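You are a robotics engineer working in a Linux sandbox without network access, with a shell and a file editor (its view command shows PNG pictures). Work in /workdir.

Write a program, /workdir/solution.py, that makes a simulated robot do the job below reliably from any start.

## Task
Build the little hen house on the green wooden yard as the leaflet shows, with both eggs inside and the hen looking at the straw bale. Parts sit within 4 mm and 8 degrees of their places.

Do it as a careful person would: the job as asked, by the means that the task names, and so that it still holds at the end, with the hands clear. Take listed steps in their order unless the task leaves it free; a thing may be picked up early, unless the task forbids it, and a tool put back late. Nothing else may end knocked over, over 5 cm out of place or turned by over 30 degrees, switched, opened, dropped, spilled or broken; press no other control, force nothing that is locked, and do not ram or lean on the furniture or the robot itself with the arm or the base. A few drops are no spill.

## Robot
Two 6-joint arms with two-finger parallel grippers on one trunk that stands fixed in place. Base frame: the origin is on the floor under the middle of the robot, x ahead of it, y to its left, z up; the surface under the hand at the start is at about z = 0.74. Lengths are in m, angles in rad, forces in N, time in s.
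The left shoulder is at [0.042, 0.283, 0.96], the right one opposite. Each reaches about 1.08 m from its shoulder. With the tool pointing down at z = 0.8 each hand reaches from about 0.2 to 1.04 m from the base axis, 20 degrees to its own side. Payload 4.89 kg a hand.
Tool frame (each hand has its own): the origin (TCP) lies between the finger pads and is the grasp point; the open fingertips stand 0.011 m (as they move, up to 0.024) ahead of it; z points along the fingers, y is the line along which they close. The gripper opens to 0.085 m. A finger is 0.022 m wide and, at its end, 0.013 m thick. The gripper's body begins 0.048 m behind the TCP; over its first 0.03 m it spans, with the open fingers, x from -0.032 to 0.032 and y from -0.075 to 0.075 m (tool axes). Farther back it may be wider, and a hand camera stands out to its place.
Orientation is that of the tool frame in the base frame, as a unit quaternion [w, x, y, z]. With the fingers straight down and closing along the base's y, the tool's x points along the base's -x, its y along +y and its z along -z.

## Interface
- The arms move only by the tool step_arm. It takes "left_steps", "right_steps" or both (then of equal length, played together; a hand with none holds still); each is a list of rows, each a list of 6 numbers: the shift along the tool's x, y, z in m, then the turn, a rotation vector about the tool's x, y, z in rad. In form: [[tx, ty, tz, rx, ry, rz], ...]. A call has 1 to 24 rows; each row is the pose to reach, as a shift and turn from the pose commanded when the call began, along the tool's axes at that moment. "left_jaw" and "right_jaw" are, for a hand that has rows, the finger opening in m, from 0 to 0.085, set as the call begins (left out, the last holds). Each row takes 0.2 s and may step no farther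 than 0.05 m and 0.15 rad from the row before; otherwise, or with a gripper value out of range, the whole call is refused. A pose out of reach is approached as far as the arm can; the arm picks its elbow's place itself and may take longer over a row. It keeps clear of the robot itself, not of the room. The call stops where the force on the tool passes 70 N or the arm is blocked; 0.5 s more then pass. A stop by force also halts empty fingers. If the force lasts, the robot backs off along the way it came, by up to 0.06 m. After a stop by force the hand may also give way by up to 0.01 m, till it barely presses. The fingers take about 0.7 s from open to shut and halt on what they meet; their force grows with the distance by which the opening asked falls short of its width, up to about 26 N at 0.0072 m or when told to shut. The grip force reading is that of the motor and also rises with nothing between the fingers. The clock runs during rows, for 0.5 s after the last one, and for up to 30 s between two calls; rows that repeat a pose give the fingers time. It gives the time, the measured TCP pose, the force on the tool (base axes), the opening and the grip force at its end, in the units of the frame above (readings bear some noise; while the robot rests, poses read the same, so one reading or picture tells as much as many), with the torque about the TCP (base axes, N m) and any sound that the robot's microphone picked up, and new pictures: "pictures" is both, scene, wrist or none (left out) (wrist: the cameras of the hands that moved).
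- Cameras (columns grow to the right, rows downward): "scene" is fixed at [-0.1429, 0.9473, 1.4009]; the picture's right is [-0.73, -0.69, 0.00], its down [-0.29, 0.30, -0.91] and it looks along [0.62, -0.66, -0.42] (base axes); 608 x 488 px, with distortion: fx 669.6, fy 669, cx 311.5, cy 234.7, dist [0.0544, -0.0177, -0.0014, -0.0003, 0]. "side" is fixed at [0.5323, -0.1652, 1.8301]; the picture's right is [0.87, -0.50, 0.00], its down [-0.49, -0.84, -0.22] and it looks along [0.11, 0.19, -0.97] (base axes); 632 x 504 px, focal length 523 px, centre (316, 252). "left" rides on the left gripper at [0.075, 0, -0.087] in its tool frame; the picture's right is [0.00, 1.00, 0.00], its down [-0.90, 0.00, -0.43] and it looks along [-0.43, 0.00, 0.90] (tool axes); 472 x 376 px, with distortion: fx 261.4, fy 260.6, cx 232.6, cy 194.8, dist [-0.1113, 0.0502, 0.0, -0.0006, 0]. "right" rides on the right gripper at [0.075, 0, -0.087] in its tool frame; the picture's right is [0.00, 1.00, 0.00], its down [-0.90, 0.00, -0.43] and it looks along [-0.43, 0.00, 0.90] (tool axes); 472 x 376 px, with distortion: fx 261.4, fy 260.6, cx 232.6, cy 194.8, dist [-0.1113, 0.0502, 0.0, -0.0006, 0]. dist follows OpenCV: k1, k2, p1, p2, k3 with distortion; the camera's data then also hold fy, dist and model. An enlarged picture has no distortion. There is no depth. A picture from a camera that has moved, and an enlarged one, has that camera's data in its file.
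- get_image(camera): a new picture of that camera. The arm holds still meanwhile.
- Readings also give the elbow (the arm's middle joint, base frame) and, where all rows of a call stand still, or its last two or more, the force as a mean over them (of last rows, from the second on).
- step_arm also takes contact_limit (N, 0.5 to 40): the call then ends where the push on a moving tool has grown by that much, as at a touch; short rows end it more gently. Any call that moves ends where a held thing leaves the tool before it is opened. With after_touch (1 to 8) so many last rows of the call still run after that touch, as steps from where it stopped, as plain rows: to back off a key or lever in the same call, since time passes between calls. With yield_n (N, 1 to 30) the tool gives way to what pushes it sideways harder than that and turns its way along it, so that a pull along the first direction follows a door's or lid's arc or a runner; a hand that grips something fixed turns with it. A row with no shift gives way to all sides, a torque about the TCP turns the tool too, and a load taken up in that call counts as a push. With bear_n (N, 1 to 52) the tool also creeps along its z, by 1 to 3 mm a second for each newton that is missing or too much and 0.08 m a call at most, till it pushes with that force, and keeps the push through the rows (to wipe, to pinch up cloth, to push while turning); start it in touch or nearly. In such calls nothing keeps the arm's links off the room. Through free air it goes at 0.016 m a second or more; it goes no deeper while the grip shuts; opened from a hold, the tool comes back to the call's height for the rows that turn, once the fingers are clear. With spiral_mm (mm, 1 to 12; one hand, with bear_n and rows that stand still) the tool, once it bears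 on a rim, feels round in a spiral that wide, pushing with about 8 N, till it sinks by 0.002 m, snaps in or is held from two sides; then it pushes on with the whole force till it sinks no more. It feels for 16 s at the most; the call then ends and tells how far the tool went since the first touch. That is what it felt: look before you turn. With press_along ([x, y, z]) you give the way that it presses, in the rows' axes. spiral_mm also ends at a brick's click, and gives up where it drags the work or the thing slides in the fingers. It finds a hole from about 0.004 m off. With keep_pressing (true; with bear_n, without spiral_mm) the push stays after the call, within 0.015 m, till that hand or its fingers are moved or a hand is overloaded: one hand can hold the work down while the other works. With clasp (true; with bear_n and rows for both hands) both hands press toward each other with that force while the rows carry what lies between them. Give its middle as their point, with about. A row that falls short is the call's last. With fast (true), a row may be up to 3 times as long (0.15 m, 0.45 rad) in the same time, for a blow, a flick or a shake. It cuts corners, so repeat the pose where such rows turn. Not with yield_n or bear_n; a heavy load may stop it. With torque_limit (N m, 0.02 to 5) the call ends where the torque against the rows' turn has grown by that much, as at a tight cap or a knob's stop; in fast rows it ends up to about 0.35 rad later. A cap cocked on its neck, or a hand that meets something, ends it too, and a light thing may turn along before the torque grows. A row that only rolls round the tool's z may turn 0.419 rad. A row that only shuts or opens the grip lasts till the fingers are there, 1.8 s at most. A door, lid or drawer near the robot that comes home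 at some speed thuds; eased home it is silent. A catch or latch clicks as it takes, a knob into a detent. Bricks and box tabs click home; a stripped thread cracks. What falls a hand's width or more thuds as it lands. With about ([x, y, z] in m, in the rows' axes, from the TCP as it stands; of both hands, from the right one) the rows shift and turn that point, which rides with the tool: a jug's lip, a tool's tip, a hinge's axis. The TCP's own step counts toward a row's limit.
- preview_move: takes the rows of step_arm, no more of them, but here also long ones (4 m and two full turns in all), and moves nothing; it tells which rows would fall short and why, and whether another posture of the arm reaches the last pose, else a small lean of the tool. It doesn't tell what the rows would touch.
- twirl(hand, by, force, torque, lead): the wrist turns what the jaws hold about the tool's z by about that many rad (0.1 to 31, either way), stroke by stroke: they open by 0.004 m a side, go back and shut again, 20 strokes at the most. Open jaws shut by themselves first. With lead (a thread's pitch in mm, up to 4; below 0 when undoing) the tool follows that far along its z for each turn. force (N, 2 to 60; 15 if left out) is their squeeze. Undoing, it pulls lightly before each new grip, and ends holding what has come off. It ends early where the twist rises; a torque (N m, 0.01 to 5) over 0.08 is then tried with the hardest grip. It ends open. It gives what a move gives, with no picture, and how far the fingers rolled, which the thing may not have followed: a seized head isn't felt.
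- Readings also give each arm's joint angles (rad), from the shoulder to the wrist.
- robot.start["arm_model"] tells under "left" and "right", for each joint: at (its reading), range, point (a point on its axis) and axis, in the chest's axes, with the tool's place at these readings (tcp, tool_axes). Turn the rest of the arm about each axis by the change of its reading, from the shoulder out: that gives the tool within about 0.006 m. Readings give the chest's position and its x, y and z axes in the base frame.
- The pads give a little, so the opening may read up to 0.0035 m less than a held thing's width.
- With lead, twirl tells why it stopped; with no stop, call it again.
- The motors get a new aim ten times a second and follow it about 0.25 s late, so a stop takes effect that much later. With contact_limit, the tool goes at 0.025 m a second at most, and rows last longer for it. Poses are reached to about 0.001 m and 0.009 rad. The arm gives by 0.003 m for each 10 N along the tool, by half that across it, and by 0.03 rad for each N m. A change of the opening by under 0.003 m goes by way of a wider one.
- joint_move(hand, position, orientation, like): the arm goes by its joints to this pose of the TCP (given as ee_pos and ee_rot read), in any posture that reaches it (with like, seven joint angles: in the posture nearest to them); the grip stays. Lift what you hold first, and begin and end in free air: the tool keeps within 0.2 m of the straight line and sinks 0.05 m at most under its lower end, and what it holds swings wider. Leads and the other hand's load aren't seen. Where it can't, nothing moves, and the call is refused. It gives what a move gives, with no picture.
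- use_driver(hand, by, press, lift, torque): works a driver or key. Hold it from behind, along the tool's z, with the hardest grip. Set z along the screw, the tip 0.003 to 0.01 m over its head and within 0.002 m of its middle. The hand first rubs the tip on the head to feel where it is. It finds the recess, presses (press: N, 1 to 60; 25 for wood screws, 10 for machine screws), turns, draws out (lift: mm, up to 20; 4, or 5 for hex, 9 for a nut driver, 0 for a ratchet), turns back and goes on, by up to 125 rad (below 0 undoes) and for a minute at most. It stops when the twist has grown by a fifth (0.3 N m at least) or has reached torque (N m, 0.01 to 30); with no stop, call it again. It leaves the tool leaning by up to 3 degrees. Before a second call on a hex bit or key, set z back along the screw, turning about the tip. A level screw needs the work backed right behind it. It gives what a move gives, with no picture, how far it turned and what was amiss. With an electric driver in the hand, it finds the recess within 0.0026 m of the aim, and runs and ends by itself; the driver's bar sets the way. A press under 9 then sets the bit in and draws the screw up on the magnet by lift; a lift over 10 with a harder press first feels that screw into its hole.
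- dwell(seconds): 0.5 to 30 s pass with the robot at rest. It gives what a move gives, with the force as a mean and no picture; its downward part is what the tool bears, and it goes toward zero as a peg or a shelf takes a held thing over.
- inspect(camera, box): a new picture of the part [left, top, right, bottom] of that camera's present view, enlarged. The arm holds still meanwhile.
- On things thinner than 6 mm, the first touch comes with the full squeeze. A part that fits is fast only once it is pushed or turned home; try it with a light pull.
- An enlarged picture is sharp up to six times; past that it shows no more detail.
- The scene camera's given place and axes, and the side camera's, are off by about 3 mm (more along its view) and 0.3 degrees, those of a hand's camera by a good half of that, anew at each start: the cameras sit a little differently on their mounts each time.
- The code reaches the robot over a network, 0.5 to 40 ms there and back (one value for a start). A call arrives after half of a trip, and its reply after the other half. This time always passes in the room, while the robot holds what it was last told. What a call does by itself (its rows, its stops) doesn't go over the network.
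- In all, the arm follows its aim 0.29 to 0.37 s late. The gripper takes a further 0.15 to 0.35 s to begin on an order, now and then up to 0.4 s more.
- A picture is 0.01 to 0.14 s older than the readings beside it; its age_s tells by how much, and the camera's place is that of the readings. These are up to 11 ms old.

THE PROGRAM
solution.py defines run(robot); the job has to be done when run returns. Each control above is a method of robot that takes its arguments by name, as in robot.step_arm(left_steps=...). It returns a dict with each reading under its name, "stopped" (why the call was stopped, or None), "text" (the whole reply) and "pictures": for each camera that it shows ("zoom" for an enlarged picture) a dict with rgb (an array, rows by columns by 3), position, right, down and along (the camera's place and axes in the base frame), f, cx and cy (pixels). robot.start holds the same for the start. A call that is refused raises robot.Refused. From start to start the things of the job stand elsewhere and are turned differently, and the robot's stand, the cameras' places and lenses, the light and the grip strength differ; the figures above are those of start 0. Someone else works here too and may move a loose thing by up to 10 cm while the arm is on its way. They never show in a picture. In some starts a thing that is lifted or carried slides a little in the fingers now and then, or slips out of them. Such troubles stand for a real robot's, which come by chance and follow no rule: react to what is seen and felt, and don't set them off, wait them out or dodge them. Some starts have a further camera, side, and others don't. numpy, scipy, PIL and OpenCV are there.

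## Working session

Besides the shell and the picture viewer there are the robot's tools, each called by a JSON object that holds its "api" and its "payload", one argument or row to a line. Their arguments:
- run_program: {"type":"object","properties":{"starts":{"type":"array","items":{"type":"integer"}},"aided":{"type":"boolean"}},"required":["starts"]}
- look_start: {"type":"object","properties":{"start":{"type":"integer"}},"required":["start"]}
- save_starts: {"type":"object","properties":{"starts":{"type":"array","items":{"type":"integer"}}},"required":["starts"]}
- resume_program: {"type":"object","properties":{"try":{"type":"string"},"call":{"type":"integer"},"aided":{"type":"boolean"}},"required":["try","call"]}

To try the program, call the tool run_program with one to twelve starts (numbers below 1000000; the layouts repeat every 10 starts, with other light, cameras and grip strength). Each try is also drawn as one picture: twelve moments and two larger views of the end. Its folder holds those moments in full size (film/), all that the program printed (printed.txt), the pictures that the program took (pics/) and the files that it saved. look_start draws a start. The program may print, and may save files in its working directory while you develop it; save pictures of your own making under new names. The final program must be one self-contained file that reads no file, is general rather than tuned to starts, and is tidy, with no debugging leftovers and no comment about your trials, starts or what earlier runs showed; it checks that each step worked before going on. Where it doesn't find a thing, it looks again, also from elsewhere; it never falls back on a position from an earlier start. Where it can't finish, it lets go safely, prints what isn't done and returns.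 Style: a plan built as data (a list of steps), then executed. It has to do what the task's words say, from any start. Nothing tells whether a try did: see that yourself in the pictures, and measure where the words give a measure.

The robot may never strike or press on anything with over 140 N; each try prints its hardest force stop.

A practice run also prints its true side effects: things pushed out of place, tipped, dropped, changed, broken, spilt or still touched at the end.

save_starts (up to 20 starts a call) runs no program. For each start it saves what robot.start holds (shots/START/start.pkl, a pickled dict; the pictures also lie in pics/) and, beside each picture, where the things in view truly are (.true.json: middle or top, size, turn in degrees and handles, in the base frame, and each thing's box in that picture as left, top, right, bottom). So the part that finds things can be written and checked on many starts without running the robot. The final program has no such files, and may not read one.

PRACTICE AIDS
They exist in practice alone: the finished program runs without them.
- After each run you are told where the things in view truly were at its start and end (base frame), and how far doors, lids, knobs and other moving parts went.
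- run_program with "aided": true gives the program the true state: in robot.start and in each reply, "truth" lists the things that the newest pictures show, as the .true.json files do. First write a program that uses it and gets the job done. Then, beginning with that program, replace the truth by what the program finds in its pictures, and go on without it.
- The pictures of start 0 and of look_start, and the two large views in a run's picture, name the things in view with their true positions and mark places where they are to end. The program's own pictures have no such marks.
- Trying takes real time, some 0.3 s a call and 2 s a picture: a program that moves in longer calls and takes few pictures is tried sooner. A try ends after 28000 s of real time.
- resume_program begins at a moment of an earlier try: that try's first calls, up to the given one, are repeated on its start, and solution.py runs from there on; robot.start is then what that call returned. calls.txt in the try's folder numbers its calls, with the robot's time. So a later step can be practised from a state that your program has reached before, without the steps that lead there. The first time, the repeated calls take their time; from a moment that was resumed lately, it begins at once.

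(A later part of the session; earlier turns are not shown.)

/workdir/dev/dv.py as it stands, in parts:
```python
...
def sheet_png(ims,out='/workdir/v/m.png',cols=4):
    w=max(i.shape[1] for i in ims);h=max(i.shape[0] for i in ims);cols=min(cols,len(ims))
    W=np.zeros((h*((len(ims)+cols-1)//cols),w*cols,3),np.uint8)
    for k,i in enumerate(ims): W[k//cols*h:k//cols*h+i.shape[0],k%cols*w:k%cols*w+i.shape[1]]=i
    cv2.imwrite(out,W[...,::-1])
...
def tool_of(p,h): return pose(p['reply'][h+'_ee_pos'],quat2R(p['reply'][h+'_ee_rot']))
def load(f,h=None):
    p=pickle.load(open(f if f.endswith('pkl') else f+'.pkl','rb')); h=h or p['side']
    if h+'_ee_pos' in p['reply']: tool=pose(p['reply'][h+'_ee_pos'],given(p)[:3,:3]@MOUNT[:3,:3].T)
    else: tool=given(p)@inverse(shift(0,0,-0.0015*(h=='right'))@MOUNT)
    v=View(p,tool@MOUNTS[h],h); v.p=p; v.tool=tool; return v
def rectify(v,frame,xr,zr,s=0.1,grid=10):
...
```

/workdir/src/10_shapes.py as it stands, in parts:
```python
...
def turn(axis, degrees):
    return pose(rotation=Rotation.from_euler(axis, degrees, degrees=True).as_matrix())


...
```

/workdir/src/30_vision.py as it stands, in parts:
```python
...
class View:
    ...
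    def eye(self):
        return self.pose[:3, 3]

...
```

```bash
cd /workdir; cat dev/dv.py dev/cal2.py dev/cal3.py dev/xtools.py dev/x.sh dev/e1.py
```

```text
import pickle,glob,sys,time
for _f in sorted(glob.glob('/workdir/src/*.py')): exec(compile(open(_f).read(),_f,'exec'))
np.set_printoptions(precision=2,suppress=True,linewidth=200)
def quat2R(q): return Rotation.from_quat([q[1],q[2],q[3],q[0]]).as_matrix()
def given(p):
    u,_,vt=np.linalg.svd(np.c_[p['right'],p['down'],p['along']]); return pose(p['position'],u@vt)
def overlay(view,things,scene=(),scale=1,count=2500):
    im=cv2.resize((np.clip(view.rgb,0,1)*255).astype(np.uint8),None,fx=scale,fy=scale,interpolation=cv2.INTER_CUBIC)
    for t in things:
        pts,n,c=outline(t,view,list(scene)+list(things),count)
        for p in ((view.project(pts)+0.5)*scale-0.5): cv2.circle(im,tuple(np.round(p*8).astype(int)),6,(255,0,0) if t.name not in('nest','hen') and 'wall' not in t.name else (0,255,255),-1,cv2.LINE_AA,3)
    return im
def sheet_png(ims,out='/workdir/v/m.png',cols=4):
    w=max(i.shape[1] for i in ims);h=max(i.shape[0] for i in ims);cols=min(cols,len(ims))
    W=np.zeros((h*((len(ims)+cols-1)//cols),w*cols,3),np.uint8)
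    for k,i in enumerate(ims): W[k//cols*h:k//cols*h+i.shape[0],k%cols*w:k%cols*w+i.shape[1]]=i
    cv2.imwrite(out,W[...,::-1])
def tune(make,params,thingpose,views,scene=(),rounds=3,free=None,search=1.0,name='x'):
    """fit shape parameters (dict) and pose to the views"""
    keys=list(params); T=thingpose.copy()
    for it in range(rounds):
        t=Thing(name,make(**params),T)
        if free is not None: q=fit([t],views,scene,[Unknown(T.copy(),free,[t])],(search,search/2)); T=t.pose
        A=[];b=[];W=[]
        alt=[make(**{**params,k:params[k]+0.05}) for k in keys]
        def segs(sh): return np.concatenate([s.edges for so in sh.solids for s in (so,*so.holes)])
        S0=segs(t.shape)
        from scipy.spatial import cKDTree
        D=[]
        for a in alt:
            c=segs(a).reshape(-1,3); i=cKDTree(c).query(S0.reshape(-1,3))[1]; D.append((c[i].reshape(S0.shape)-S0)/0.05)
        for v in views:
            e=Edges(t,v,scene,2*search*MM,1500)
            if len(e.points)<8: continue
            off,w=e.nearest(np.zeros(len(e.points)),max(1,search*MM*e.scale*(1 if it<rounds-1 else .5)))
            M=e.motion(T); P=apply(inverse(T),e.points)
            d=S0[:,1]-S0[:,0]; u=np.clip(((P[:,None]-S0[:,0])*d).sum(2)/(d*d).sum(1),0,1)
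            j=norm(P[:,None]-S0[:,0]-u[...,None]*d).argmin(1); u=u[np.arange(len(j)),j][:,None]
            J=np.stack([(M[:,:3]*(x[j,0]*(1-u)+x[j,1]*u)).sum(1) for x in D],1)
            A.append(np.c_[J,M]);b.append(off);W.append(w)
        A,b,W=np.vstack(A),np.concatenate(b),np.concatenate(W)
        pr=np.r_[np.full(len(keys),.5),1/(free if free is not None else np.full(6,1e-7))**2]
        x=np.linalg.solve((A.T*W)@A+np.diag(pr),(A.T*W)@b)
        for k,dx in zip(keys,x): params[k]+=dx
        T=T@pose(x[-6:-3],from_rotvec(x[-3:]))
    print(name,{k:round(float(v),2) for k,v in params.items()},T[:3,3]*1000,to_rotvec(T[:3,:3])/DEG,'w',W.mean().round(2))
    return Thing(name,make(**params),T)
import inspect
def defaults(f): return {k:v.default for k,v in inspect.signature(f).parameters.items()}
MOUNTS={'left':MOUNT.copy(),'right':MOUNT.copy()}
def tool_of(p,h): return pose(p['reply'][h+'_ee_pos'],quat2R(p['reply'][h+'_ee_rot']))
def load(f,h=None):
    p=pickle.load(open(f if f.endswith('pkl') else f+'.pkl','rb')); h=h or p['side']
    if h+'_ee_pos' in p['reply']: tool=pose(p['reply'][h+'_ee_pos'],given(p)[:3,:3]@MOUNT[:3,:3].T)
    else: tool=given(p)@inverse(shift(0,0,-0.0015*(h=='right'))@MOUNT)
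    v=View(p,tool@MOUNTS[h],h); v.p=p; v.tool=tool; return v
def rectify(v,frame,xr,zr,s=0.1,grid=10):
    X,Z=np.meshgrid(np.arange(*xr,s),np.arange(zr[1],zr[0],-s))
    px=v.project(apply(frame,np.dstack([X,0*X,Z])*MM))
    im=(np.clip(v.sample(v.rgb,px),0,1)*255).astype(np.uint8)
    for x in range(int(np.ceil(xr[0]/grid))*grid,xr[1],grid):
        u=int((x-xr[0])/s); im[::3,u]=(0,255,255); cv2.putText(im,str(x),(u+2,10),0,.4,(0,0,255))
    for z in range(int(np.ceil((zr[0]+1)/grid))*grid,zr[1],grid):
        u=int((zr[1]-z)/s); im[u,::3]=(0,255,255); cv2.putText(im,str(z),(0,u-2),0,.4,(0,0,255))
    return im
exec(open('/workdir/dev/dv.py').read())
D='/workdir/runs/009_start0/'
def yard(x0=-145,x1=75,w=240,px=50,py=60,s=18.6,nx=0,nl=39,nw=68.8,hx=-105,hy=-60,hl=14.6,hw=20.6,bx=-105,by=65,bl=29,bw=45,p0=-144,p1=-55,pw=40,sd=16,nd=5,bd=7,th=26):
    holes=[Solid(moved(box(s,s,(-sd,0)),a*px,b*py)) for a in(-1,1) for b in(-1,1)]
    holes+=[Solid(moved(box(nl,nw,(-nd,0)),nx)),Solid(moved(box(hl,hw,(-sd,0)),hx,hy)),Solid(moved(box(bl,bw,(-bd,0)),bx,by))]
    return Shape(Solid(moved(slab(x1-x0,w,(-th,0),6),(x0+x1)/2),'green',holes),Solid(box((p0,p1),pw,(0,0.1)),'sand'))
views=[load(D+f'{h}y{k}') for h in 'rl' for k in range(5)]
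zs=[load(D+f'rs{k}_{j}') for k in range(4) for j in range(4)]
t=Thing('yard',yard(),shift(0.725,0.025,0.774))
U=[Unknown(t.pose.copy(),slack((20,20,5),(.01,.01,2)),[t])]+[Unknown(None,slack(2,.3),views=[v for v in views+zs if v.camera==h]) for h in('right','left')]
print(fit([t],views+zs,[],U,(4,2,1,.5)),t.pose[:3,3]*1000)
par=defaults(yard)
for it in range(2):
    t=tune(yard,par,t.pose,views+zs,search=.7,name='yard'); U[0].things=[t]
    print(fit([t],views+zs,[],U,(.5,)),t.pose[:3,3]*1000,[u.twist*1000 for u in U[1:]])
tune(yard,par,t.pose,zs,search=.4,name='yard')
for v in views: MOUNTS[v.camera]=inverse(v.tool)@v.pose
pickle.dump(MOUNTS,open('/workdir/dev/mounts0.pkl','wb'))
v=load(D+'hen_0'); g=tool_of(v.p,'right')
a=rectify(v,g@turn('x',180)@shift(0,-0.007,0),(-55,20),(-60,20),0.12,5)
D4='/workdir/runs/004_start0/'
vs=[load(D4+'vane0','right'),load(D4+'vane1','right')]
def tri(vs,pxs):
    A=np.zeros((3,3));b=np.zeros(3)
    for v,p in zip(vs,pxs):
        d=v.rays(np.array(p,float));M=np.eye(3)-np.outer(d,d);A+=M;b+=M@v.eye
    return np.linalg.solve(A,b)
P={k:tri(vs,p) for k,p in dict(ball=[(243,210),(245,207)],tip=[(69,122),(65,123)],t1=[(349,19),(362,22)],t2=[(368,92),(378,99)],peg=[(266,320),(268,300)]).items()}
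print({k:p*1000 for k,p in P.items()})
z=unit(P['ball']-P['peg']); x=unit(P['tip']-(P['t1']+P['t2'])/2); z=unit(z-x*(z@x)); F=pose(P['ball'],np.c_[x,np.cross(z,x),z]); print(F, to_rotvec(F[:3,:3]))
pickle.dump(F,open('/workdir/dev/vane0.pkl','wb'))
sheet_png([a,rectify(vs[0],F,(-32,32),(-28,36),0.1,5)])
exec(open('/workdir/dev/dv.py').read())
MOUNTS.update(pickle.load(open('/workdir/dev/mounts0.pkl','rb')))
D='/workdir/runs/009_start0/';D4='/workdir/runs/004_start0/'
def post(w=18,f=16,h=98,g=5.2,c=8,pr=3,ph=107,pc=104,pt=1.6):
    bars=[Solid(box(sorted((a*g/2,a*w/2)),sorted((b*g/2,b*w/2)),(f,h)),'white') for a in(-1,1) for b in(-1,1)]
    return Shape(Solid(box(w,w,(0,f)),'white'),Solid(box(c,c,(f,h)),'white'),*bars,Solid(lathe((pr,h),(pr,pc),(pt,ph),sides=12),'wood'))
def wall(l=90,h=79,t=4): return Shape(Solid(box(l,t,(0,h)),'pink'))
def door(l=110,h=79,t=4,dw=48,dh=57,fw=4): return Shape(Solid(box(l,t,(0,h)),'pink',[Solid(box(dw+2*fw,t,(0,dh+fw)))]),Solid(box(dw+2*fw,t,(0,dh+fw)),'white',[Solid(box(dw,t,(0,dh)))]))
def gable(l=148,h=50,t=4,tw=60,th=9): return Shape(Solid(sheet([(-l/2,0),(l/2,0),(0,h)],t),'yellow'),Solid(box(tw,t,(-th,0)),'yellow'))
def frame(l=124,w=144,t=10,il=68,iw=88,sx=50,sl=61,sw=5,r=3.6):
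    holes=[Solid(box(il,iw,(0,t)))]+[Solid(moved(box(sw,sl,(0,t)),a*sx)) for a in(-1,1)]+[Solid(moved(lathe((r,0),(r,t),sides=12),a*50,b*60)) for a in(-1,1) for b in(-1,1)]
    return Shape(Solid(box(l,w,(0,t)),'wood',holes))
def roof(l=140,half=86,drop=58,t=4,rl=144,rw=16,r0=3,r1=25,bl=92,bd=14,hr=3.5):
    s=drop/half; n=np.array([s,1])/np.hypot(s,1)
    pan=[Solid([(x,k*y,z) for x in(-l/2,l/2) for y,z in[(0,0),(half,-drop),(half+t*n[0],-drop+t*n[1]),(0,t/n[1])]],'blue') for k in(-1,1)]
    return Shape(*pan,Solid(box(rl,rw,(r0,r1)),'white',[Solid(lathe((hr,r1-13),(hr,r1),sides=12))]),Solid([(x,y,z) for x in(-bl/2,bl/2) for y,z in[(0,0),(bd/s,-bd),(-bd/s,-bd)]],'wood'))
ims=[]
def held(name,make,side,rel,n,search=(5,2.5,1.2),extra=()):
    vs=[load(D+f'{name}_{k}') for k in list(range(n))+list(extra)]+[load(D+name+'_own')]
    for v in vs: v.pose=inverse(tool_of(v.p,side) if v.camera!=side else v.tool)@v.pose
    w=vs[0].p['reply'][side+'_width']; tip=tip_depth(w)*1000
    g=Thing('g',Shape(*[Solid(box(24,sorted((k*w*500,k*(w*500+14))),(-20,tip+1)),'black') for k in(-1,1)],Solid(box(40,150,(-100,-15)),'black')),np.eye(4))
    t=Thing(name,make(),rel); fit([t],vs,[g],[Unknown(t.pose.copy(),slack(4,2),[t])],search)
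    par=defaults(make)
    for s in (1.5,.8,.5): t=tune(make,par,t.pose,vs,[g],2,slack(2,2),s,name) if s==.5 else quiet(make,par,t.pose,vs,[g],2,slack(2,2),s,name)
    ims.extend(overlay(v,[t],[g]) for v in (vs[1] if name in('roof',) else vs[0],vs[-2]))
import io,contextlib
def quiet(*a):
    with contextlib.redirect_stdout(io.StringIO()): return tune(*a)
held('post',post,'left',shift(z=0.1)@DOWN,4,extra=['f0','f1','f3'])
held('gable',gable,'right',shift(z=0.05)@DOWN,4)
held('door',door,'right',shift(z=0.087)@DOWN,4)
held('window',wall,'right',shift(z=0.083)@DOWN,2)
held('roof',roof,'left',shift(z=0.033)@DOWN,5)
held('frame',frame,'left',shift(0,.048,0.0255)@DOWN@turn('z',90),3)
sheet_png(ims)


import pickle,time
np.set_printoptions(precision=2,suppress=True,linewidth=200)
def T(x,y,z,yaw=0,lean=0): return shift(x,y,z)@turn('z',yaw)@turn('y',-lean)@DOWN
def eye_pose(P,dist,yaw,pitch,up=8):
    R=turn('z',yaw)@turn('y',25.45-pitch)@DOWN
    cam=R@MOUNT; d=(cam@turn('x',up))[:3,2]
    cam[:3,3]=np.array(P)-d*dist
    return cam@inverse(MOUNT)
def snap(arm,name,P=None,r=None,other=None):
    pic=arm.body.picture(arm.side,arm.tool@arm.mount,None if P is None else np.array(P),r)
    pickle.dump(dict(pic,reply={k:v for k,v in arm.body.reply.items() if k!='pictures'},side=arm.side),open(name+'.pkl','wb'))
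def settle(arm,goal,tol=0.0005,n=8):
    for i in range(n):
        e=difference(goal,arm.tool)
        if norm(e[:3])<tol: break
        e[3:]=0
        arm.slide(nudged(arm.aim,e*0.8))
#!/bin/bash
cd /workdir; cat $(ls src/*.py | grep -v _main) dev/xtools.py $1 > solution.py
def run(robot):
    t0=time.time()
    b=Body(robot); L,R=b.arms['left'],b.arms['right']
    H=np.array([0.725,0.025,0.774])
    L.slide(T(0.55,0.4,1.0))
    for k,(yaw,pitch) in enumerate([(0,20),(70,25),(-70,25),(0,45),(140,25)]):
        R.slide(T(0.68,0,0.98,yaw))
        R.slide(eye_pose(H+[-0.04,0,0],0.25,yaw,pitch),rest=3)
        snap(R,f'ry{k}',H+[-0.04,0,0],0.12)
        if k<4:
          for j,(d,r) in enumerate([((-.05,.06,0),.01),((0,0,0),.035),((-.105,-.06,0),.01),((-.105,.065,0),.025)]): snap(R,f'rs{k}_{j}',H+d,r)
    R.slide(T(0.68,0,0.98,60));R.slide(T(0.55,-0.3,1.0))
    for k,(yaw,pitch) in enumerate([(0,20),(70,25),(-70,25),(0,45),(-140,25)]):
        L.slide(T(0.68,0.03,0.98,yaw))
        L.slide(eye_pose(H+[-0.04,0,0],0.27,yaw,pitch),rest=3)
        snap(L,f'ly{k}',H+[-0.04,0,0],0.12)
    L.slide(T(0.68,0.05,0.98,-60));L.slide(T(0.55,0.3,1.0))
    def show(name,A,O,grasp,jaw,c,r,turns=((0,0),(90,0),(45,0),(90,35)),lift=0.12):
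        A.slide(shift(z=0.13)@grasp,jaw=jaw,rest=2); A.slide(shift(z=0.03)@grasp); settle(A,shift(z=0.03)@grasp)
        print(name,A.slide(A.aim@shift(z=0.03),pace=.005,contact_limit=6)); settle(A,grasp)
        A.set_jaw(0); g=A.tool; aim=A.aim
        print(name,'width',A.width,A.reading('grip_force'),g[:3,3]*1000,A.reading('ft_force'))
        print(A.slide(shift(z=0.03)@aim,pace=0.005)); A.slide(shift(z=lift)@aim)
        S=np.array([0.6,0.05*A.sign,1.05])
        A.slide(T(*S),rest=3)
        snap(A,name+'_own',apply(A.tool,c),r)
        O.slide(eye_pose(S-[0,0,c[2]],0.26,90*A.sign,84),rest=3)
        for k,(yaw,roll) in enumerate(turns):
            A.slide(shift(*S)@turn('x',-roll*A.sign)@T(0,0,0,yaw*A.sign),rest=3)
            snap(O,f'{name}_{k}',apply(A.tool,c),r)
            if name=='post': snap(O,f'{name}_f{k}',apply(A.tool,(0,0,.1)),.015)
        A.slide(T(*S)); O.slide(T(0.5,0.35*O.sign,1.05))
        A.slide(shift(z=lift)@aim); A.slide(shift(z=0.03)@aim); settle(A,shift(z=0.03)@g,0.0004,12)
        print(name,'back',A.slide(shift(z=-0.031)@A.aim,pace=0.004,contact_limit=5),(A.tool[:3,3]-g[:3,3])*1000,A.reading('ft_force'))
        if A.tool[2,3]-g[2,3]>0.002:
            A.follow([A.aim]*3,bear_n=6,spiral_mm=3); print(b.reply['stopped'],[l for l in b.reply['text'].split('\n') if ': [' not in l],(A.tool[:3,3]-g[:3,3])*1000)
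        A.set_jaw(jaw); A.slide(shift(z=0.13)@A.aim); A.slide(T(0.55,0.3*A.sign,1.05))
    show('post',L,R,T(0.61,0.202,0.852),0.04,(0,0,0.045),0.065,lift=0.15)
    show('gable',R,L,T(0.808,-0.145,0.816),0.025,(0,0,0.03),0.07)
    show('door',R,L,T(0.808,-0.323,0.838),0.025,(0,0,0.045),0.06)
    show('window',R,L,T(0.808,-0.279,0.835),0.025,(0,0,0.045),0.06,turns=((0,0),(90,0)))
    show('hen',R,L,T(0.608,-0.355,0.815,90),0.035,(0,0,0.03),0.05)
    show('egg',R,L,T(0.68,-0.265,0.794),0.04,(0,0,0.02),0.03,turns=((0,0),(90,0)))
    show('roof',L,R,T(0.849,0.424,0.838,2),0.04,(0,0,0.05),0.1,turns=((0,0),(90,0),(45,50),(90,50),(0,50)))
    f=shift(0.669,0.388,0.7735)@turn('z',20)@shift(0,-0.048,0)@DOWN
    show('frame',L,R,f,0.05,(0,0.048,0.02),0.08,turns=((0,0),(0,-50),(0,50)))
    print(time.time()-t0)
```

View /workdir/start0/pics/000_scene.png

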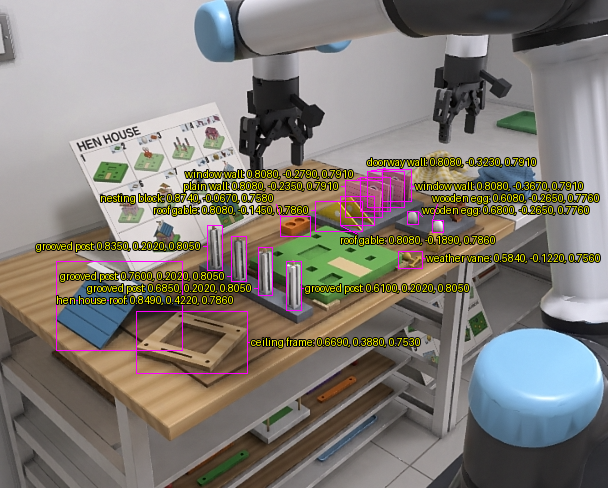

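View /workdir/start0/pics/000_side.png

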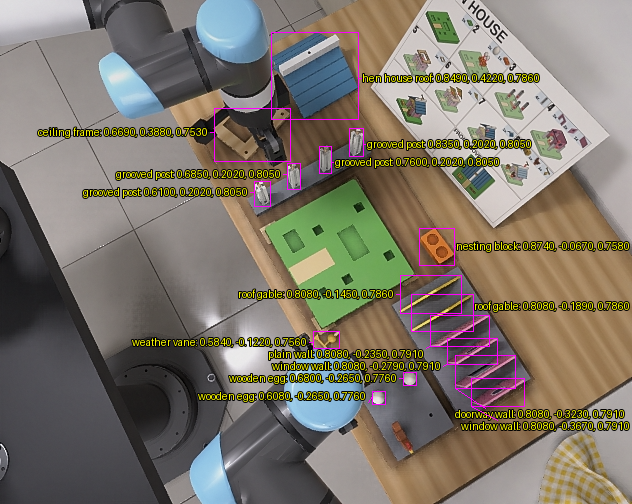

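```bash
cd /workdir; ls runs/*; ls shots/0 shots/0/pics; cat shots/0/pics/000_side.true.json | head -c 2500
```

```text
runs/002_start0:
a.pkl
b.pkl
calls.txt
film
film.png
pics
printed.txt
solution.py
z0.pkl
z1.pkl
z2.pkl
z3.pkl
zc.pkl
zs.pkl

runs/003_start0:
a.pkl
calls.txt
film
film.png
pics
printed.txt
solution.py
z00.pkl
z01.pkl
z02.pkl
z03.pkl
z04.pkl
z05.pkl
z06.pkl
z07.pkl
z08.pkl
z09.pkl
z10.pkl
z11.pkl

runs/004_start0:
a.pkl
bale0.pkl
bale1.pkl
calls.txt
egg1.pkl
film
film.png
frame0.pkl
gable1.pkl
hen0.pkl
hen1.pkl
l00.pkl
l01.pkl
l02.pkl
l03.pkl
l04.pkl
l05.pkl
l06.pkl
l07.pkl
nest0.pkl
pics
post0.pkl
post1.pkl
printed.txt
rack0.pkl
roof0.pkl
roof1.pkl
solution.py
tray.pkl
vane0.pkl
vane1.pkl
yard.pkl
yard0.pkl
yard1.pkl
yard2.pkl
yard3.pkl
yardz.pkl

runs/005_start10:
calls.txt
film
film.png
grip0_4.pkl
grip0_85.pkl
grip90_4.pkl
grip90_85.pkl
gripw0.pkl
gripw90.pkl
left12.pkl
left13.pkl
left14.pkl
left15.pkl
left16.pkl
left17.pkl
left18.pkl
left19.pkl
left20.pkl
left21.pkl
left22.pkl
left23.pkl
log.pkl
own0.pkl
own90.pkl
pics
printed.txt
right00.pkl
right01.pkl
right02.pkl
right03.pkl
right04.pkl
right05.pkl
right06.pkl
right07.pkl
right08.pkl
right09.pkl
right10.pkl
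right11.pkl
solution.py

runs/006_start10:
calls.txt
film
film.png
out.txt
pics
printed.txt
solution.py

runs/007_start20:
calls.txt
film
film.png
log.pkl
pics
printed.txt
solution.py

runs/008_start0:
calls.txt
film
film.png
gable_0.pkl
gable_1.pkl
gable_2.pkl
gable_3.pkl
gable_own.pkl
ly0.pkl
ly1.pkl
ly2.pkl
ly3.pkl
ly4.pkl
pics
post_0.pkl
post_1.pkl
post_2.pkl
post_3.pkl
post_f0.pkl
post_f1.pkl
post_f2.pkl
post_f3.pkl
post_own.pkl
printed.txt
rs0_0.pkl
rs0_1.pkl
rs0_2.pkl
rs0_3.pkl
rs1_0.pkl
rs1_1.pkl
rs1_2.pkl
rs1_3.pkl
rs2_0.pkl
rs2_1.pkl
rs2_2.pkl
rs2_3.pkl
rs3_0.pkl
rs3_1.pkl
rs3_2.pkl
rs3_3.pkl
ry0.pkl
ry1.pkl
ry2.pkl
ry3.pkl
ry4.pkl
solution.py

runs/009_start0:
calls.txt
door_0.pkl
door_1.pkl
door_2.pkl
door_3.pkl
door_own.pkl
egg_0.pkl
egg_1.pkl
egg_own.pkl
film
film.png
frame_0.pkl
frame_1.pkl
frame_2.pkl
frame_own.pkl
gable_0.pkl
gable_1.pkl
gable_2.pkl
gable_3.pkl
gable_own.pkl
hen_0.pkl
hen_1.pkl
hen_2.pkl
hen_3.pkl
hen_own.pkl
ly0.pkl
ly1.pkl
ly2.pkl
ly3.pkl
ly4.pkl
pics
post_0.pkl
post_1.pkl
post_2.pkl
post_3.pkl
post_f0.pkl
post_f1.pkl
post_f2.pkl
post_f3.pkl
post_own.pkl
printed.txt
roof_0.pkl
roof_1.pkl
roof_2.pkl
roof_3.pkl
roof_4.pkl
roof_own.pkl
rs0_0.pkl
rs0_1.pkl
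rs0_2.pkl
rs0_3.pkl
rs1_0.pkl
rs1_1.pkl
rs1_2.pkl
rs1_3.pkl
rs2_0.pkl
rs2_1.pkl
rs2_2.pkl
rs2_3.pkl
rs3_0.pkl
rs3_1.pkl
rs3_2.pkl
rs3_3.pkl
ry0.pkl
ry1.pkl
ry2.pkl
ry3.pkl
ry4.pkl
solution.py
window_0.pkl
window_1.pkl
window_own.pkl
shots/0:
pics
start.pkl

shots/0/pics:
000_left.json
000_left.png
000_left.true.json
000_right.json
000_right.png
000_right.true.json
000_scene.json
000_scene.png
000_scene.true.json
000_side.json
000_side.png
000_side.true.json
{"time_s": 0.0, "things": [{"name": "grooved post", "centre": [0.61, 0.202, 0.805], "size": [0.018, 0.018, 0.107], "yaw": -90.0, "tilt": 0, "foot_top_z": [0.752, 0.859], "box": [254, 181, 270, 206]}, {"name": "grooved post", "centre": [0.685, 0.202, 0.805], "size": [0.018, 0.018, 0.107], "yaw": -90.0, "tilt": 0, "foot_top_z": [0.752, 0.859], "box": [287, 163, 300, 189]}, {"name": "grooved post", "centre": [0.76, 0.202, 0.805], "size": [0.018, 0.018, 0.107], "yaw": -90.0, "tilt": 0, "foot_top_z": [0.752, 0.859], "box": [319, 146, 331, 173]}, {"name": "grooved post", "centre": [0.835, 0.202, 0.805], "size": [0.018, 0.018, 0.107], "yaw": -90.0, "tilt": 0, "foot_top_z": [0.752, 0.859], "box": [349, 128, 363, 156]}, {"name": "plain wall", "centre": [0.808, -0.235, 0.791], "size": [0.11, 0.004, 0.079], "yaw": 0.0, "tilt": 2, "foot_top_z": [0.752, 0.831], "box": [430, 315, 489, 346]}, {"name": "window wall", "centre": [0.808, -0.279, 0.791], "size": [0.09, 0.004, 0.079], "yaw": 0.0, "tilt": 2, "foot_top_z": [0.752, 0.831], "box": [447, 338, 497, 364]}, {"name": "doorway wall", "centre": [0.808, -0.323, 0.791], "size": [0.11, 0.004, 0.079], "yaw": 0.0, "tilt": 3, "foot_top_z": [0.752, 0.831], "box": [455, 355, 515, 388]}, {"name": "window wall", "centre": [0.808, -0.367, 0.791], "size": [0.09, 0.004, 0.079], "yaw": 0.0, "tilt":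 2, "foot_top_z": [0.752, 0.831], "box": [471, 378, 524, 406]}, {"name": "ceiling frame", "centre": [0.669, 0.388, 0.753], "size": [0.144, 0.124, 0.01], "yaw": 20.0, "tilt": 0, "foot_top_z": [0.748, 0.758], "box": [214, 108, 290, 161]}, {"name": "roof gable", "centre": [0.808, -0.145, 0.786], "size": [0.148, 0.004, 0.059], "yaw": 0.0, "tilt": 0, "foot_top_z": [0.757, 0.816], "box": [400, 275, 461, 313]}, {"name": "roof gable", "centre": [0.808, -0.189, 0.786], "size": [0.148, 0.004, 0.059], "yaw": 0.0, "tilt": 0, "foot_top_z": [0.757, 0.816], "box": [411, 294, 473, 331]}, {"name": "hen house roof", "centre": [0.849, 0.422, 0.786], "size": [0.176, 0.144, 0.083], "yaw": 92.0, "tilt": 3, "foot_top_z": [0.74, 0.831], "box": [271, 32, 358, 119]}, {"name": "weather vane", "centre": [0.584, -0.122, 0.756], "size": [0.052, 0.018, 0.049], "yaw": -77.0, "tilt": 105, "foot_top_z": [0.74, 0.771], "box": [313, 331, 339, 348]}, {"name": "nesting block", "centre": [0.874, -0.067, 0.758], "size": [0.068, 0.038, 0.02], "yaw": 94.0, "tilt": 0, "foot_top_z": [0.748, 0.768], "box": [419, 228, 454, 265]}, {"name": "wooden egg", "centre": [0.68, -0.265, 0.776], "
```

```bash
cd /workdir; cat > /tmp/a.py <<'E'
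exec(open('/workdir/dev/dv.py').read())
D4='/workdir/runs/004_start0/'
ims=[]
for n in 'bale0 bale1 hen0 hen1 egg1 tray rack0 gable1 nest0 vane0 vane1 yard0'.split():
    v=load(D4+n,'right'); ims.append((v.rgb*255).astype(np.uint8)); print(n,v.eye,v.f)
sheet_png(ims)
E
python3 /tmp/a.py
```

```text
bale0 [ 0.58 -0.12  0.98] 1218.8
bale1 [ 0.43 -0.12  0.91] 1206.2
hen0 [ 0.61 -0.35  1.01] 1022.5
hen1 [ 0.4  -0.35  0.93] 1158.5
egg1 [ 0.4  -0.35  0.93] 1442.5
tray [ 0.61 -0.35  1.01] 509.2
rack0 [ 0.79 -0.25  1.07] 371.9
gable1 [0.81 0.05 0.95] 597.6
nest0 [ 0.77 -0.09  1.09] 1571.3
vane0 [ 0.58 -0.12  0.98] 1290.8
vane1 [ 0.43 -0.12  0.91] 1282.3
yard0 [0.69 0.02 1.08] 863.5
```

View /workdir/v/m.png

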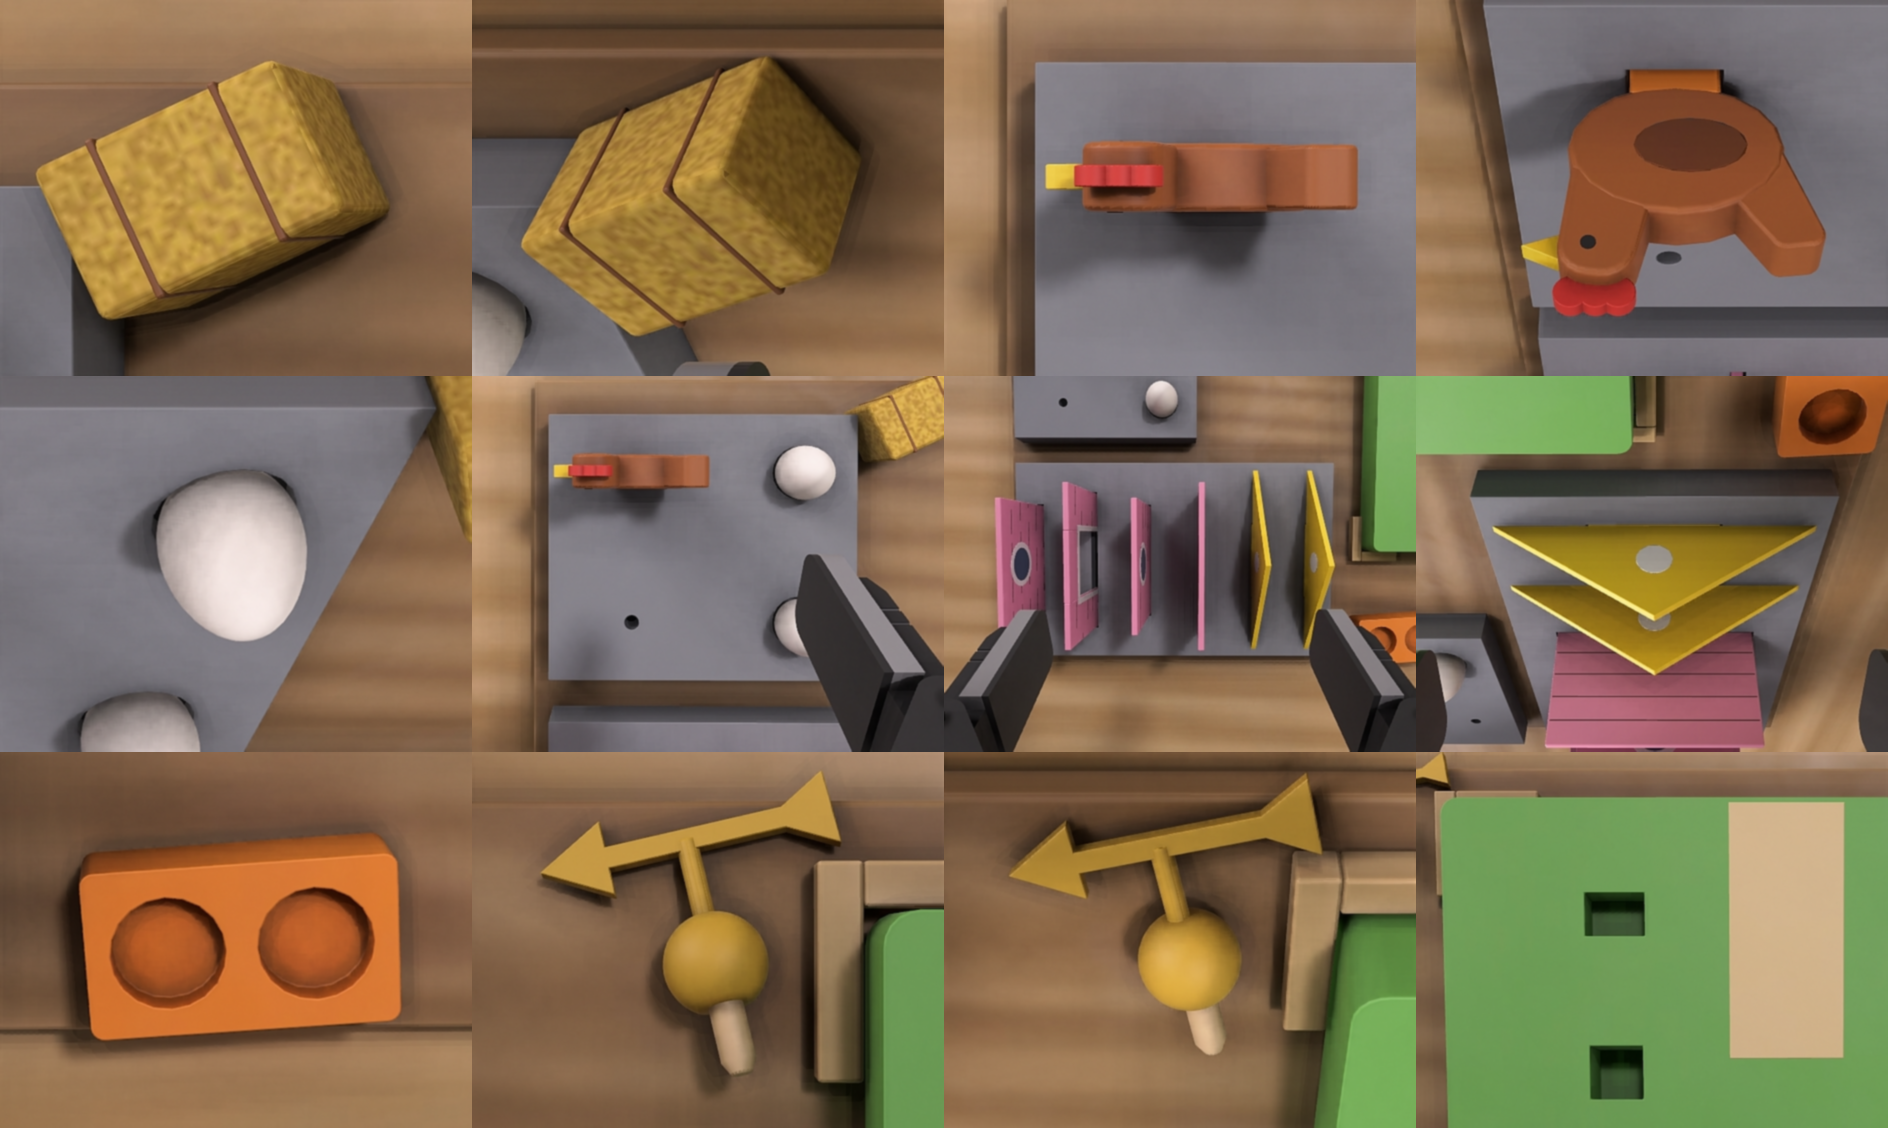

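```bash
cd /workdir; cat > /tmp/a.py <<'E'
exec(open('/workdir/dev/dv.py').read())
D4='/workdir/runs/004_start0/'
ims=[]
for k in range(8):
    p=pickle.load(open(D4+f'l0{k}.pkl','rb')); ims.append(np.ascontiguousarray(np.array(p['rgb'])[::-1,::-1]))
sheet_png(ims)
E
python3 /tmp/a.py
```

```text
(no output)
```

View /workdir/v/m.png

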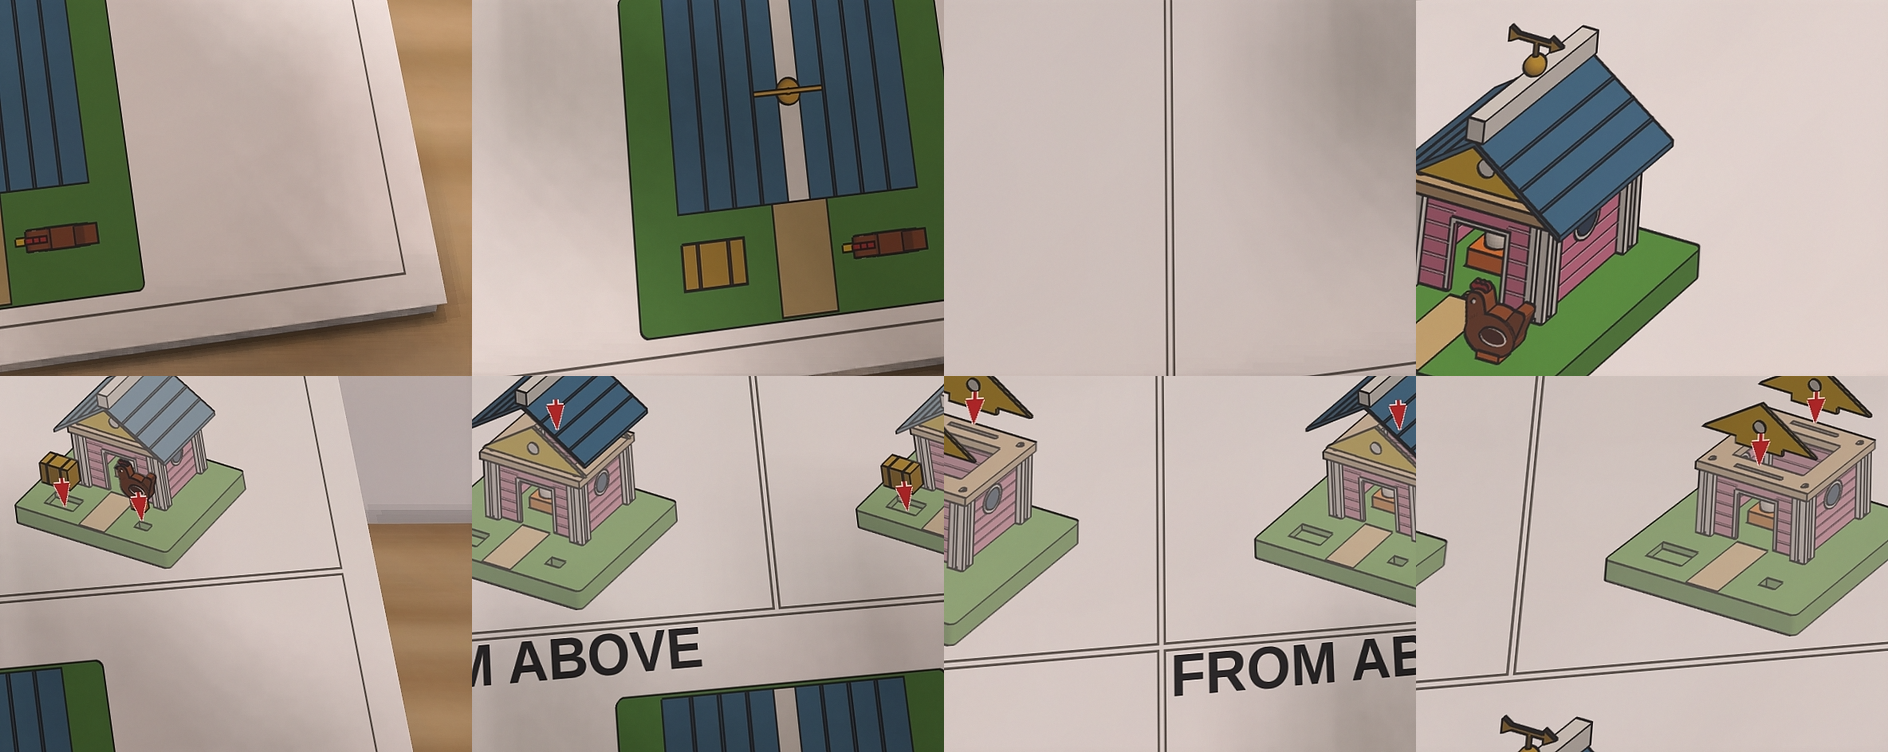

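```bash
cd /workdir; cat > /tmp/a.py <<'E'
exec(open('/workdir/dev/dv.py').read())
ims=[]
for k in range(10):
    s=pickle.load(open(f'/workdir/shots/{k+10}/start.pkl','rb'))
    for c in('right','left'): ims.append(cv2.resize(np.array(s['pictures'][c]['rgb']),None,fx=.8,fy=.8,interpolation=cv2.INTER_AREA))
    print(k,s['left_ee_pos'],s['right_ee_pos'],s['chest position'],s['pictures']['scene']['position'])
print(s['arm_model']['left']['range'])
sheet_png(ims,cols=4)
E
python3 /tmp/a.py
```

```text
0 [0.6007, 0.2139, 1.0262] [0.5867, -0.2053, 1.0975] [-0.0001, -0.0, 0.9601] [ 0.56 -0.84  1.15]
1 [0.5376, 0.2602, 1.0237] [0.5315, -0.1784, 1.0962] [0.0001, 0.0001, 0.9599] [ 0.18 -0.75  1.1 ]
2 [0.642, 0.2898, 1.0121] [0.5871, -0.2141, 1.0315] [-0.0001, 0.0, 0.9602] [ 0.14 -0.97  1.28]
3 [0.56, 0.3284, 1.0551] [0.6429, -0.2413, 1.0568] [0.0001, 0.0001, 0.9601] [ 0.19 -0.74  1.2 ]
4 [0.6371, 0.2432, 1.0399] [0.5143, -0.2228, 1.0363] [0.0, -0.0001, 0.9599] [ 0.43 -0.9   1.08]
5 [0.5499, 0.1086, 1.0762] [0.5248, -0.2907, 1.0524] [0.0001, 0.0, 0.9601] [ 0.16 -0.74  1.1 ]
6 [0.5941, 0.3135, 1.0079] [0.5299, -0.1828, 1.0215] [-0.0002, 0.0002, 0.96] [ 0.03 -0.55  1.16]
7 [0.6831, 0.1778, 1.0148] [0.5918, -0.4179, 1.0547] [-0.0001, 0.0, 0.9599] [ 0.35 -0.93  1.15]
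8 [0.584, 0.1624, 1.073] [0.5872, -0.3409, 1.0579] [0.0001, 0.0001, 0.9598] [0.02 0.58 1.09]
9 [0.6931, 0.3839, 1.0322] [0.5595, -0.2275, 1.0407] [0.0, 0.0001, 0.9601] [-0.03 -0.54  1.23]
[[-2.96706, 2.96706], [-1.65806, 1.95477], [0.0, 0.0], [0.03491, 2.86234], [-1.15192, 4.76475], [-2.96706, 2.96706], [-3.05433, 3.05433]]
```

View /workdir/v/m.png

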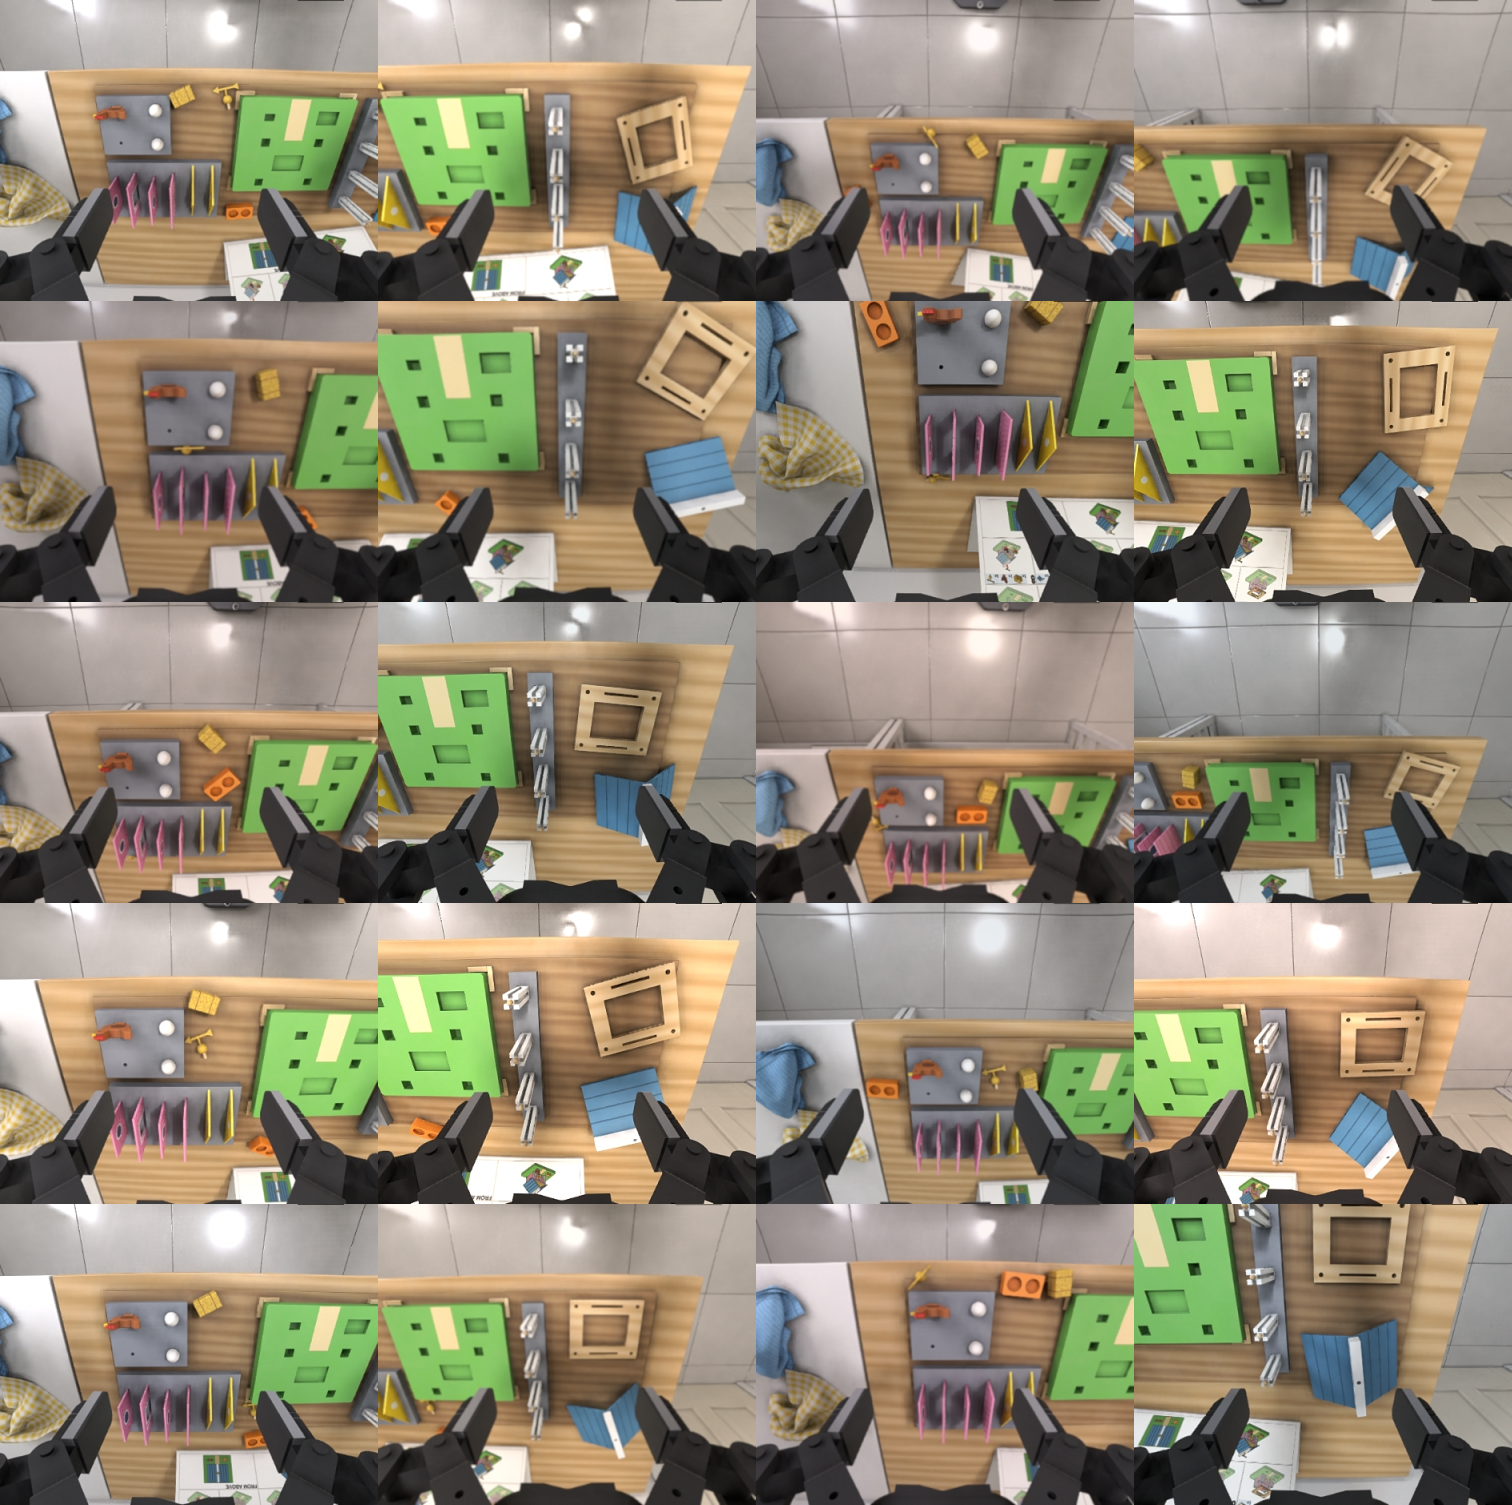

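```bash
cd /workdir; cat > /tmp/a.py <<'E'
exec(open('/workdir/dev/dv.py').read())
D='/workdir/runs/005_start10/'
for n in 'grip0_85 grip0_4 grip90_85 grip90_4 gripw0 gripw90'.split():
    p=pickle.load(open(D+n+'.pkl','rb')); print(n,p.keys(),p['position'],p['f'],{k:v for k,v in p['reply'].items() if 'ee_' in k or 'width' in k})
E
python3 /tmp/a.py; grep -n "grip" runs/005_start10/solution.py
```

```text
grip0_85 dict_keys(['position', 'right', 'down', 'along', 'f', 'cx', 'cy', 'age_s', 'rgb', 'reply', 'cmd']) [0.6  0.26 1.02] 593.7 {'left_ee_pos': [0.6005, 0.1505, 1.0495], 'left_ee_rot': [0.367, 0.605, 0.604, -0.366], 'left_width': 0.0854, 'right_ee_pos': [0.5985, -0.098, 0.9502], 'right_ee_rot': [0.0, 0.001, 1.0, 0.0], 'right_width': 0.0851}
grip0_4 dict_keys(['position', 'right', 'down', 'along', 'f', 'cx', 'cy', 'age_s', 'rgb', 'reply', 'cmd']) [0.6  0.26 1.02] 595.4 {'left_ee_pos': [0.6005, 0.1505, 1.0495], 'left_ee_rot': [0.367, 0.605, 0.604, -0.367], 'left_width': 0.0854, 'right_ee_pos': [0.5985, -0.098, 0.9502], 'right_ee_rot': [0.0, 0.001, 1.0, 0.0], 'right_width': 0.0035}
grip90_85 dict_keys(['position', 'right', 'down', 'along', 'f', 'cx', 'cy', 'age_s', 'rgb', 'reply', 'cmd']) [0.6  0.26 1.02] 595.4 {'left_ee_pos': [0.6005, 0.1505, 1.0495], 'left_ee_rot': [0.367, 0.605, 0.604, -0.367], 'left_width': 0.0854, 'right_ee_pos': [0.5993, -0.0999, 0.9498], 'right_ee_rot': [-0.001, -0.707, 0.707, 0.001], 'right_width': 0.0852}
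grip90_4 dict_keys(['position', 'right', 'down', 'along', 'f', 'cx', 'cy', 'age_s', 'rgb', 'reply', 'cmd']) [0.6  0.26 1.02] 595.4 {'left_ee_pos': [0.6005, 0.1505, 1.0495], 'left_ee_rot': [0.367, 0.605, 0.604, -0.367], 'left_width': 0.0854, 'right_ee_pos': [0.5993, -0.0999, 0.9498], 'right_ee_rot': [-0.001, -0.707, 0.707, 0.001], 'right_width': 0.0047}
gripw0 dict_keys(['position', 'right', 'down', 'along', 'f', 'cx', 'cy', 'fy', 'dist', 'model', 'age_s', 'rgb', 'reply', 'cmd']) [0.6  0.26 1.02] 261.4 {'left_ee_pos': [0.6005, 0.1505, 1.0495], 'left_ee_rot': [0.367, 0.605, 0.604, -0.367], 'left_width': 0.0854, 'right_ee_pos': [0.5985, -0.098, 0.9502], 'right_ee_rot': [0.0, 0.001, 1.0, 0.0], 'right_width': 0.0035}
gripw90 dict_keys(['position', 'right', 'down', 'along', 'f', 'cx', 'cy', 'fy', 'dist', 'model', 'age_s', 'rgb', 'reply', 'cmd']) [0.6  0.26 1.02] 261.4 {'left_ee_pos': [0.6005, 0.1505, 1.0495], 'left_ee_rot': [0.367, 0.605, 0.604, -0.367], 'left_width': 0.0854, 'right_ee_pos': [0.5993, -0.0999, 0.9498], 'right_ee_rot': [-0.001, -0.707, 0.707, 0.001], 'right_width': 0.0047}
76:    # gripper
83:        b.zoom_at('left',G+[0,0,0.06],0.14,'grip%d_%d'%(yaw,jaw*1000))
84:      b.shot('left','gripw%d'%yaw)
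```

```bash
cd /workdir; cat > /tmp/a.py <<'E'
exec(open('/workdir/dev/dv.py').read())
D='/workdir/runs/005_start10/'
ims=[]
for n in 'grip90_85 grip90_4 gripw0'.split():
    v=load(D+n,'left'); g=tool_of(v.p,'right')
    v.rgb=v.rgb**0.55
    F=g@turn('x',180)@(turn('z',90) if '90' in n else np.eye(4))
    ims.append(rectify(v,F,(-100,120) if 'w' in n else (-90,90),(-40,200) ,0.3,20))
sheet_png(ims)
E
python3 /tmp/a.py
```

```text
(no output)
```

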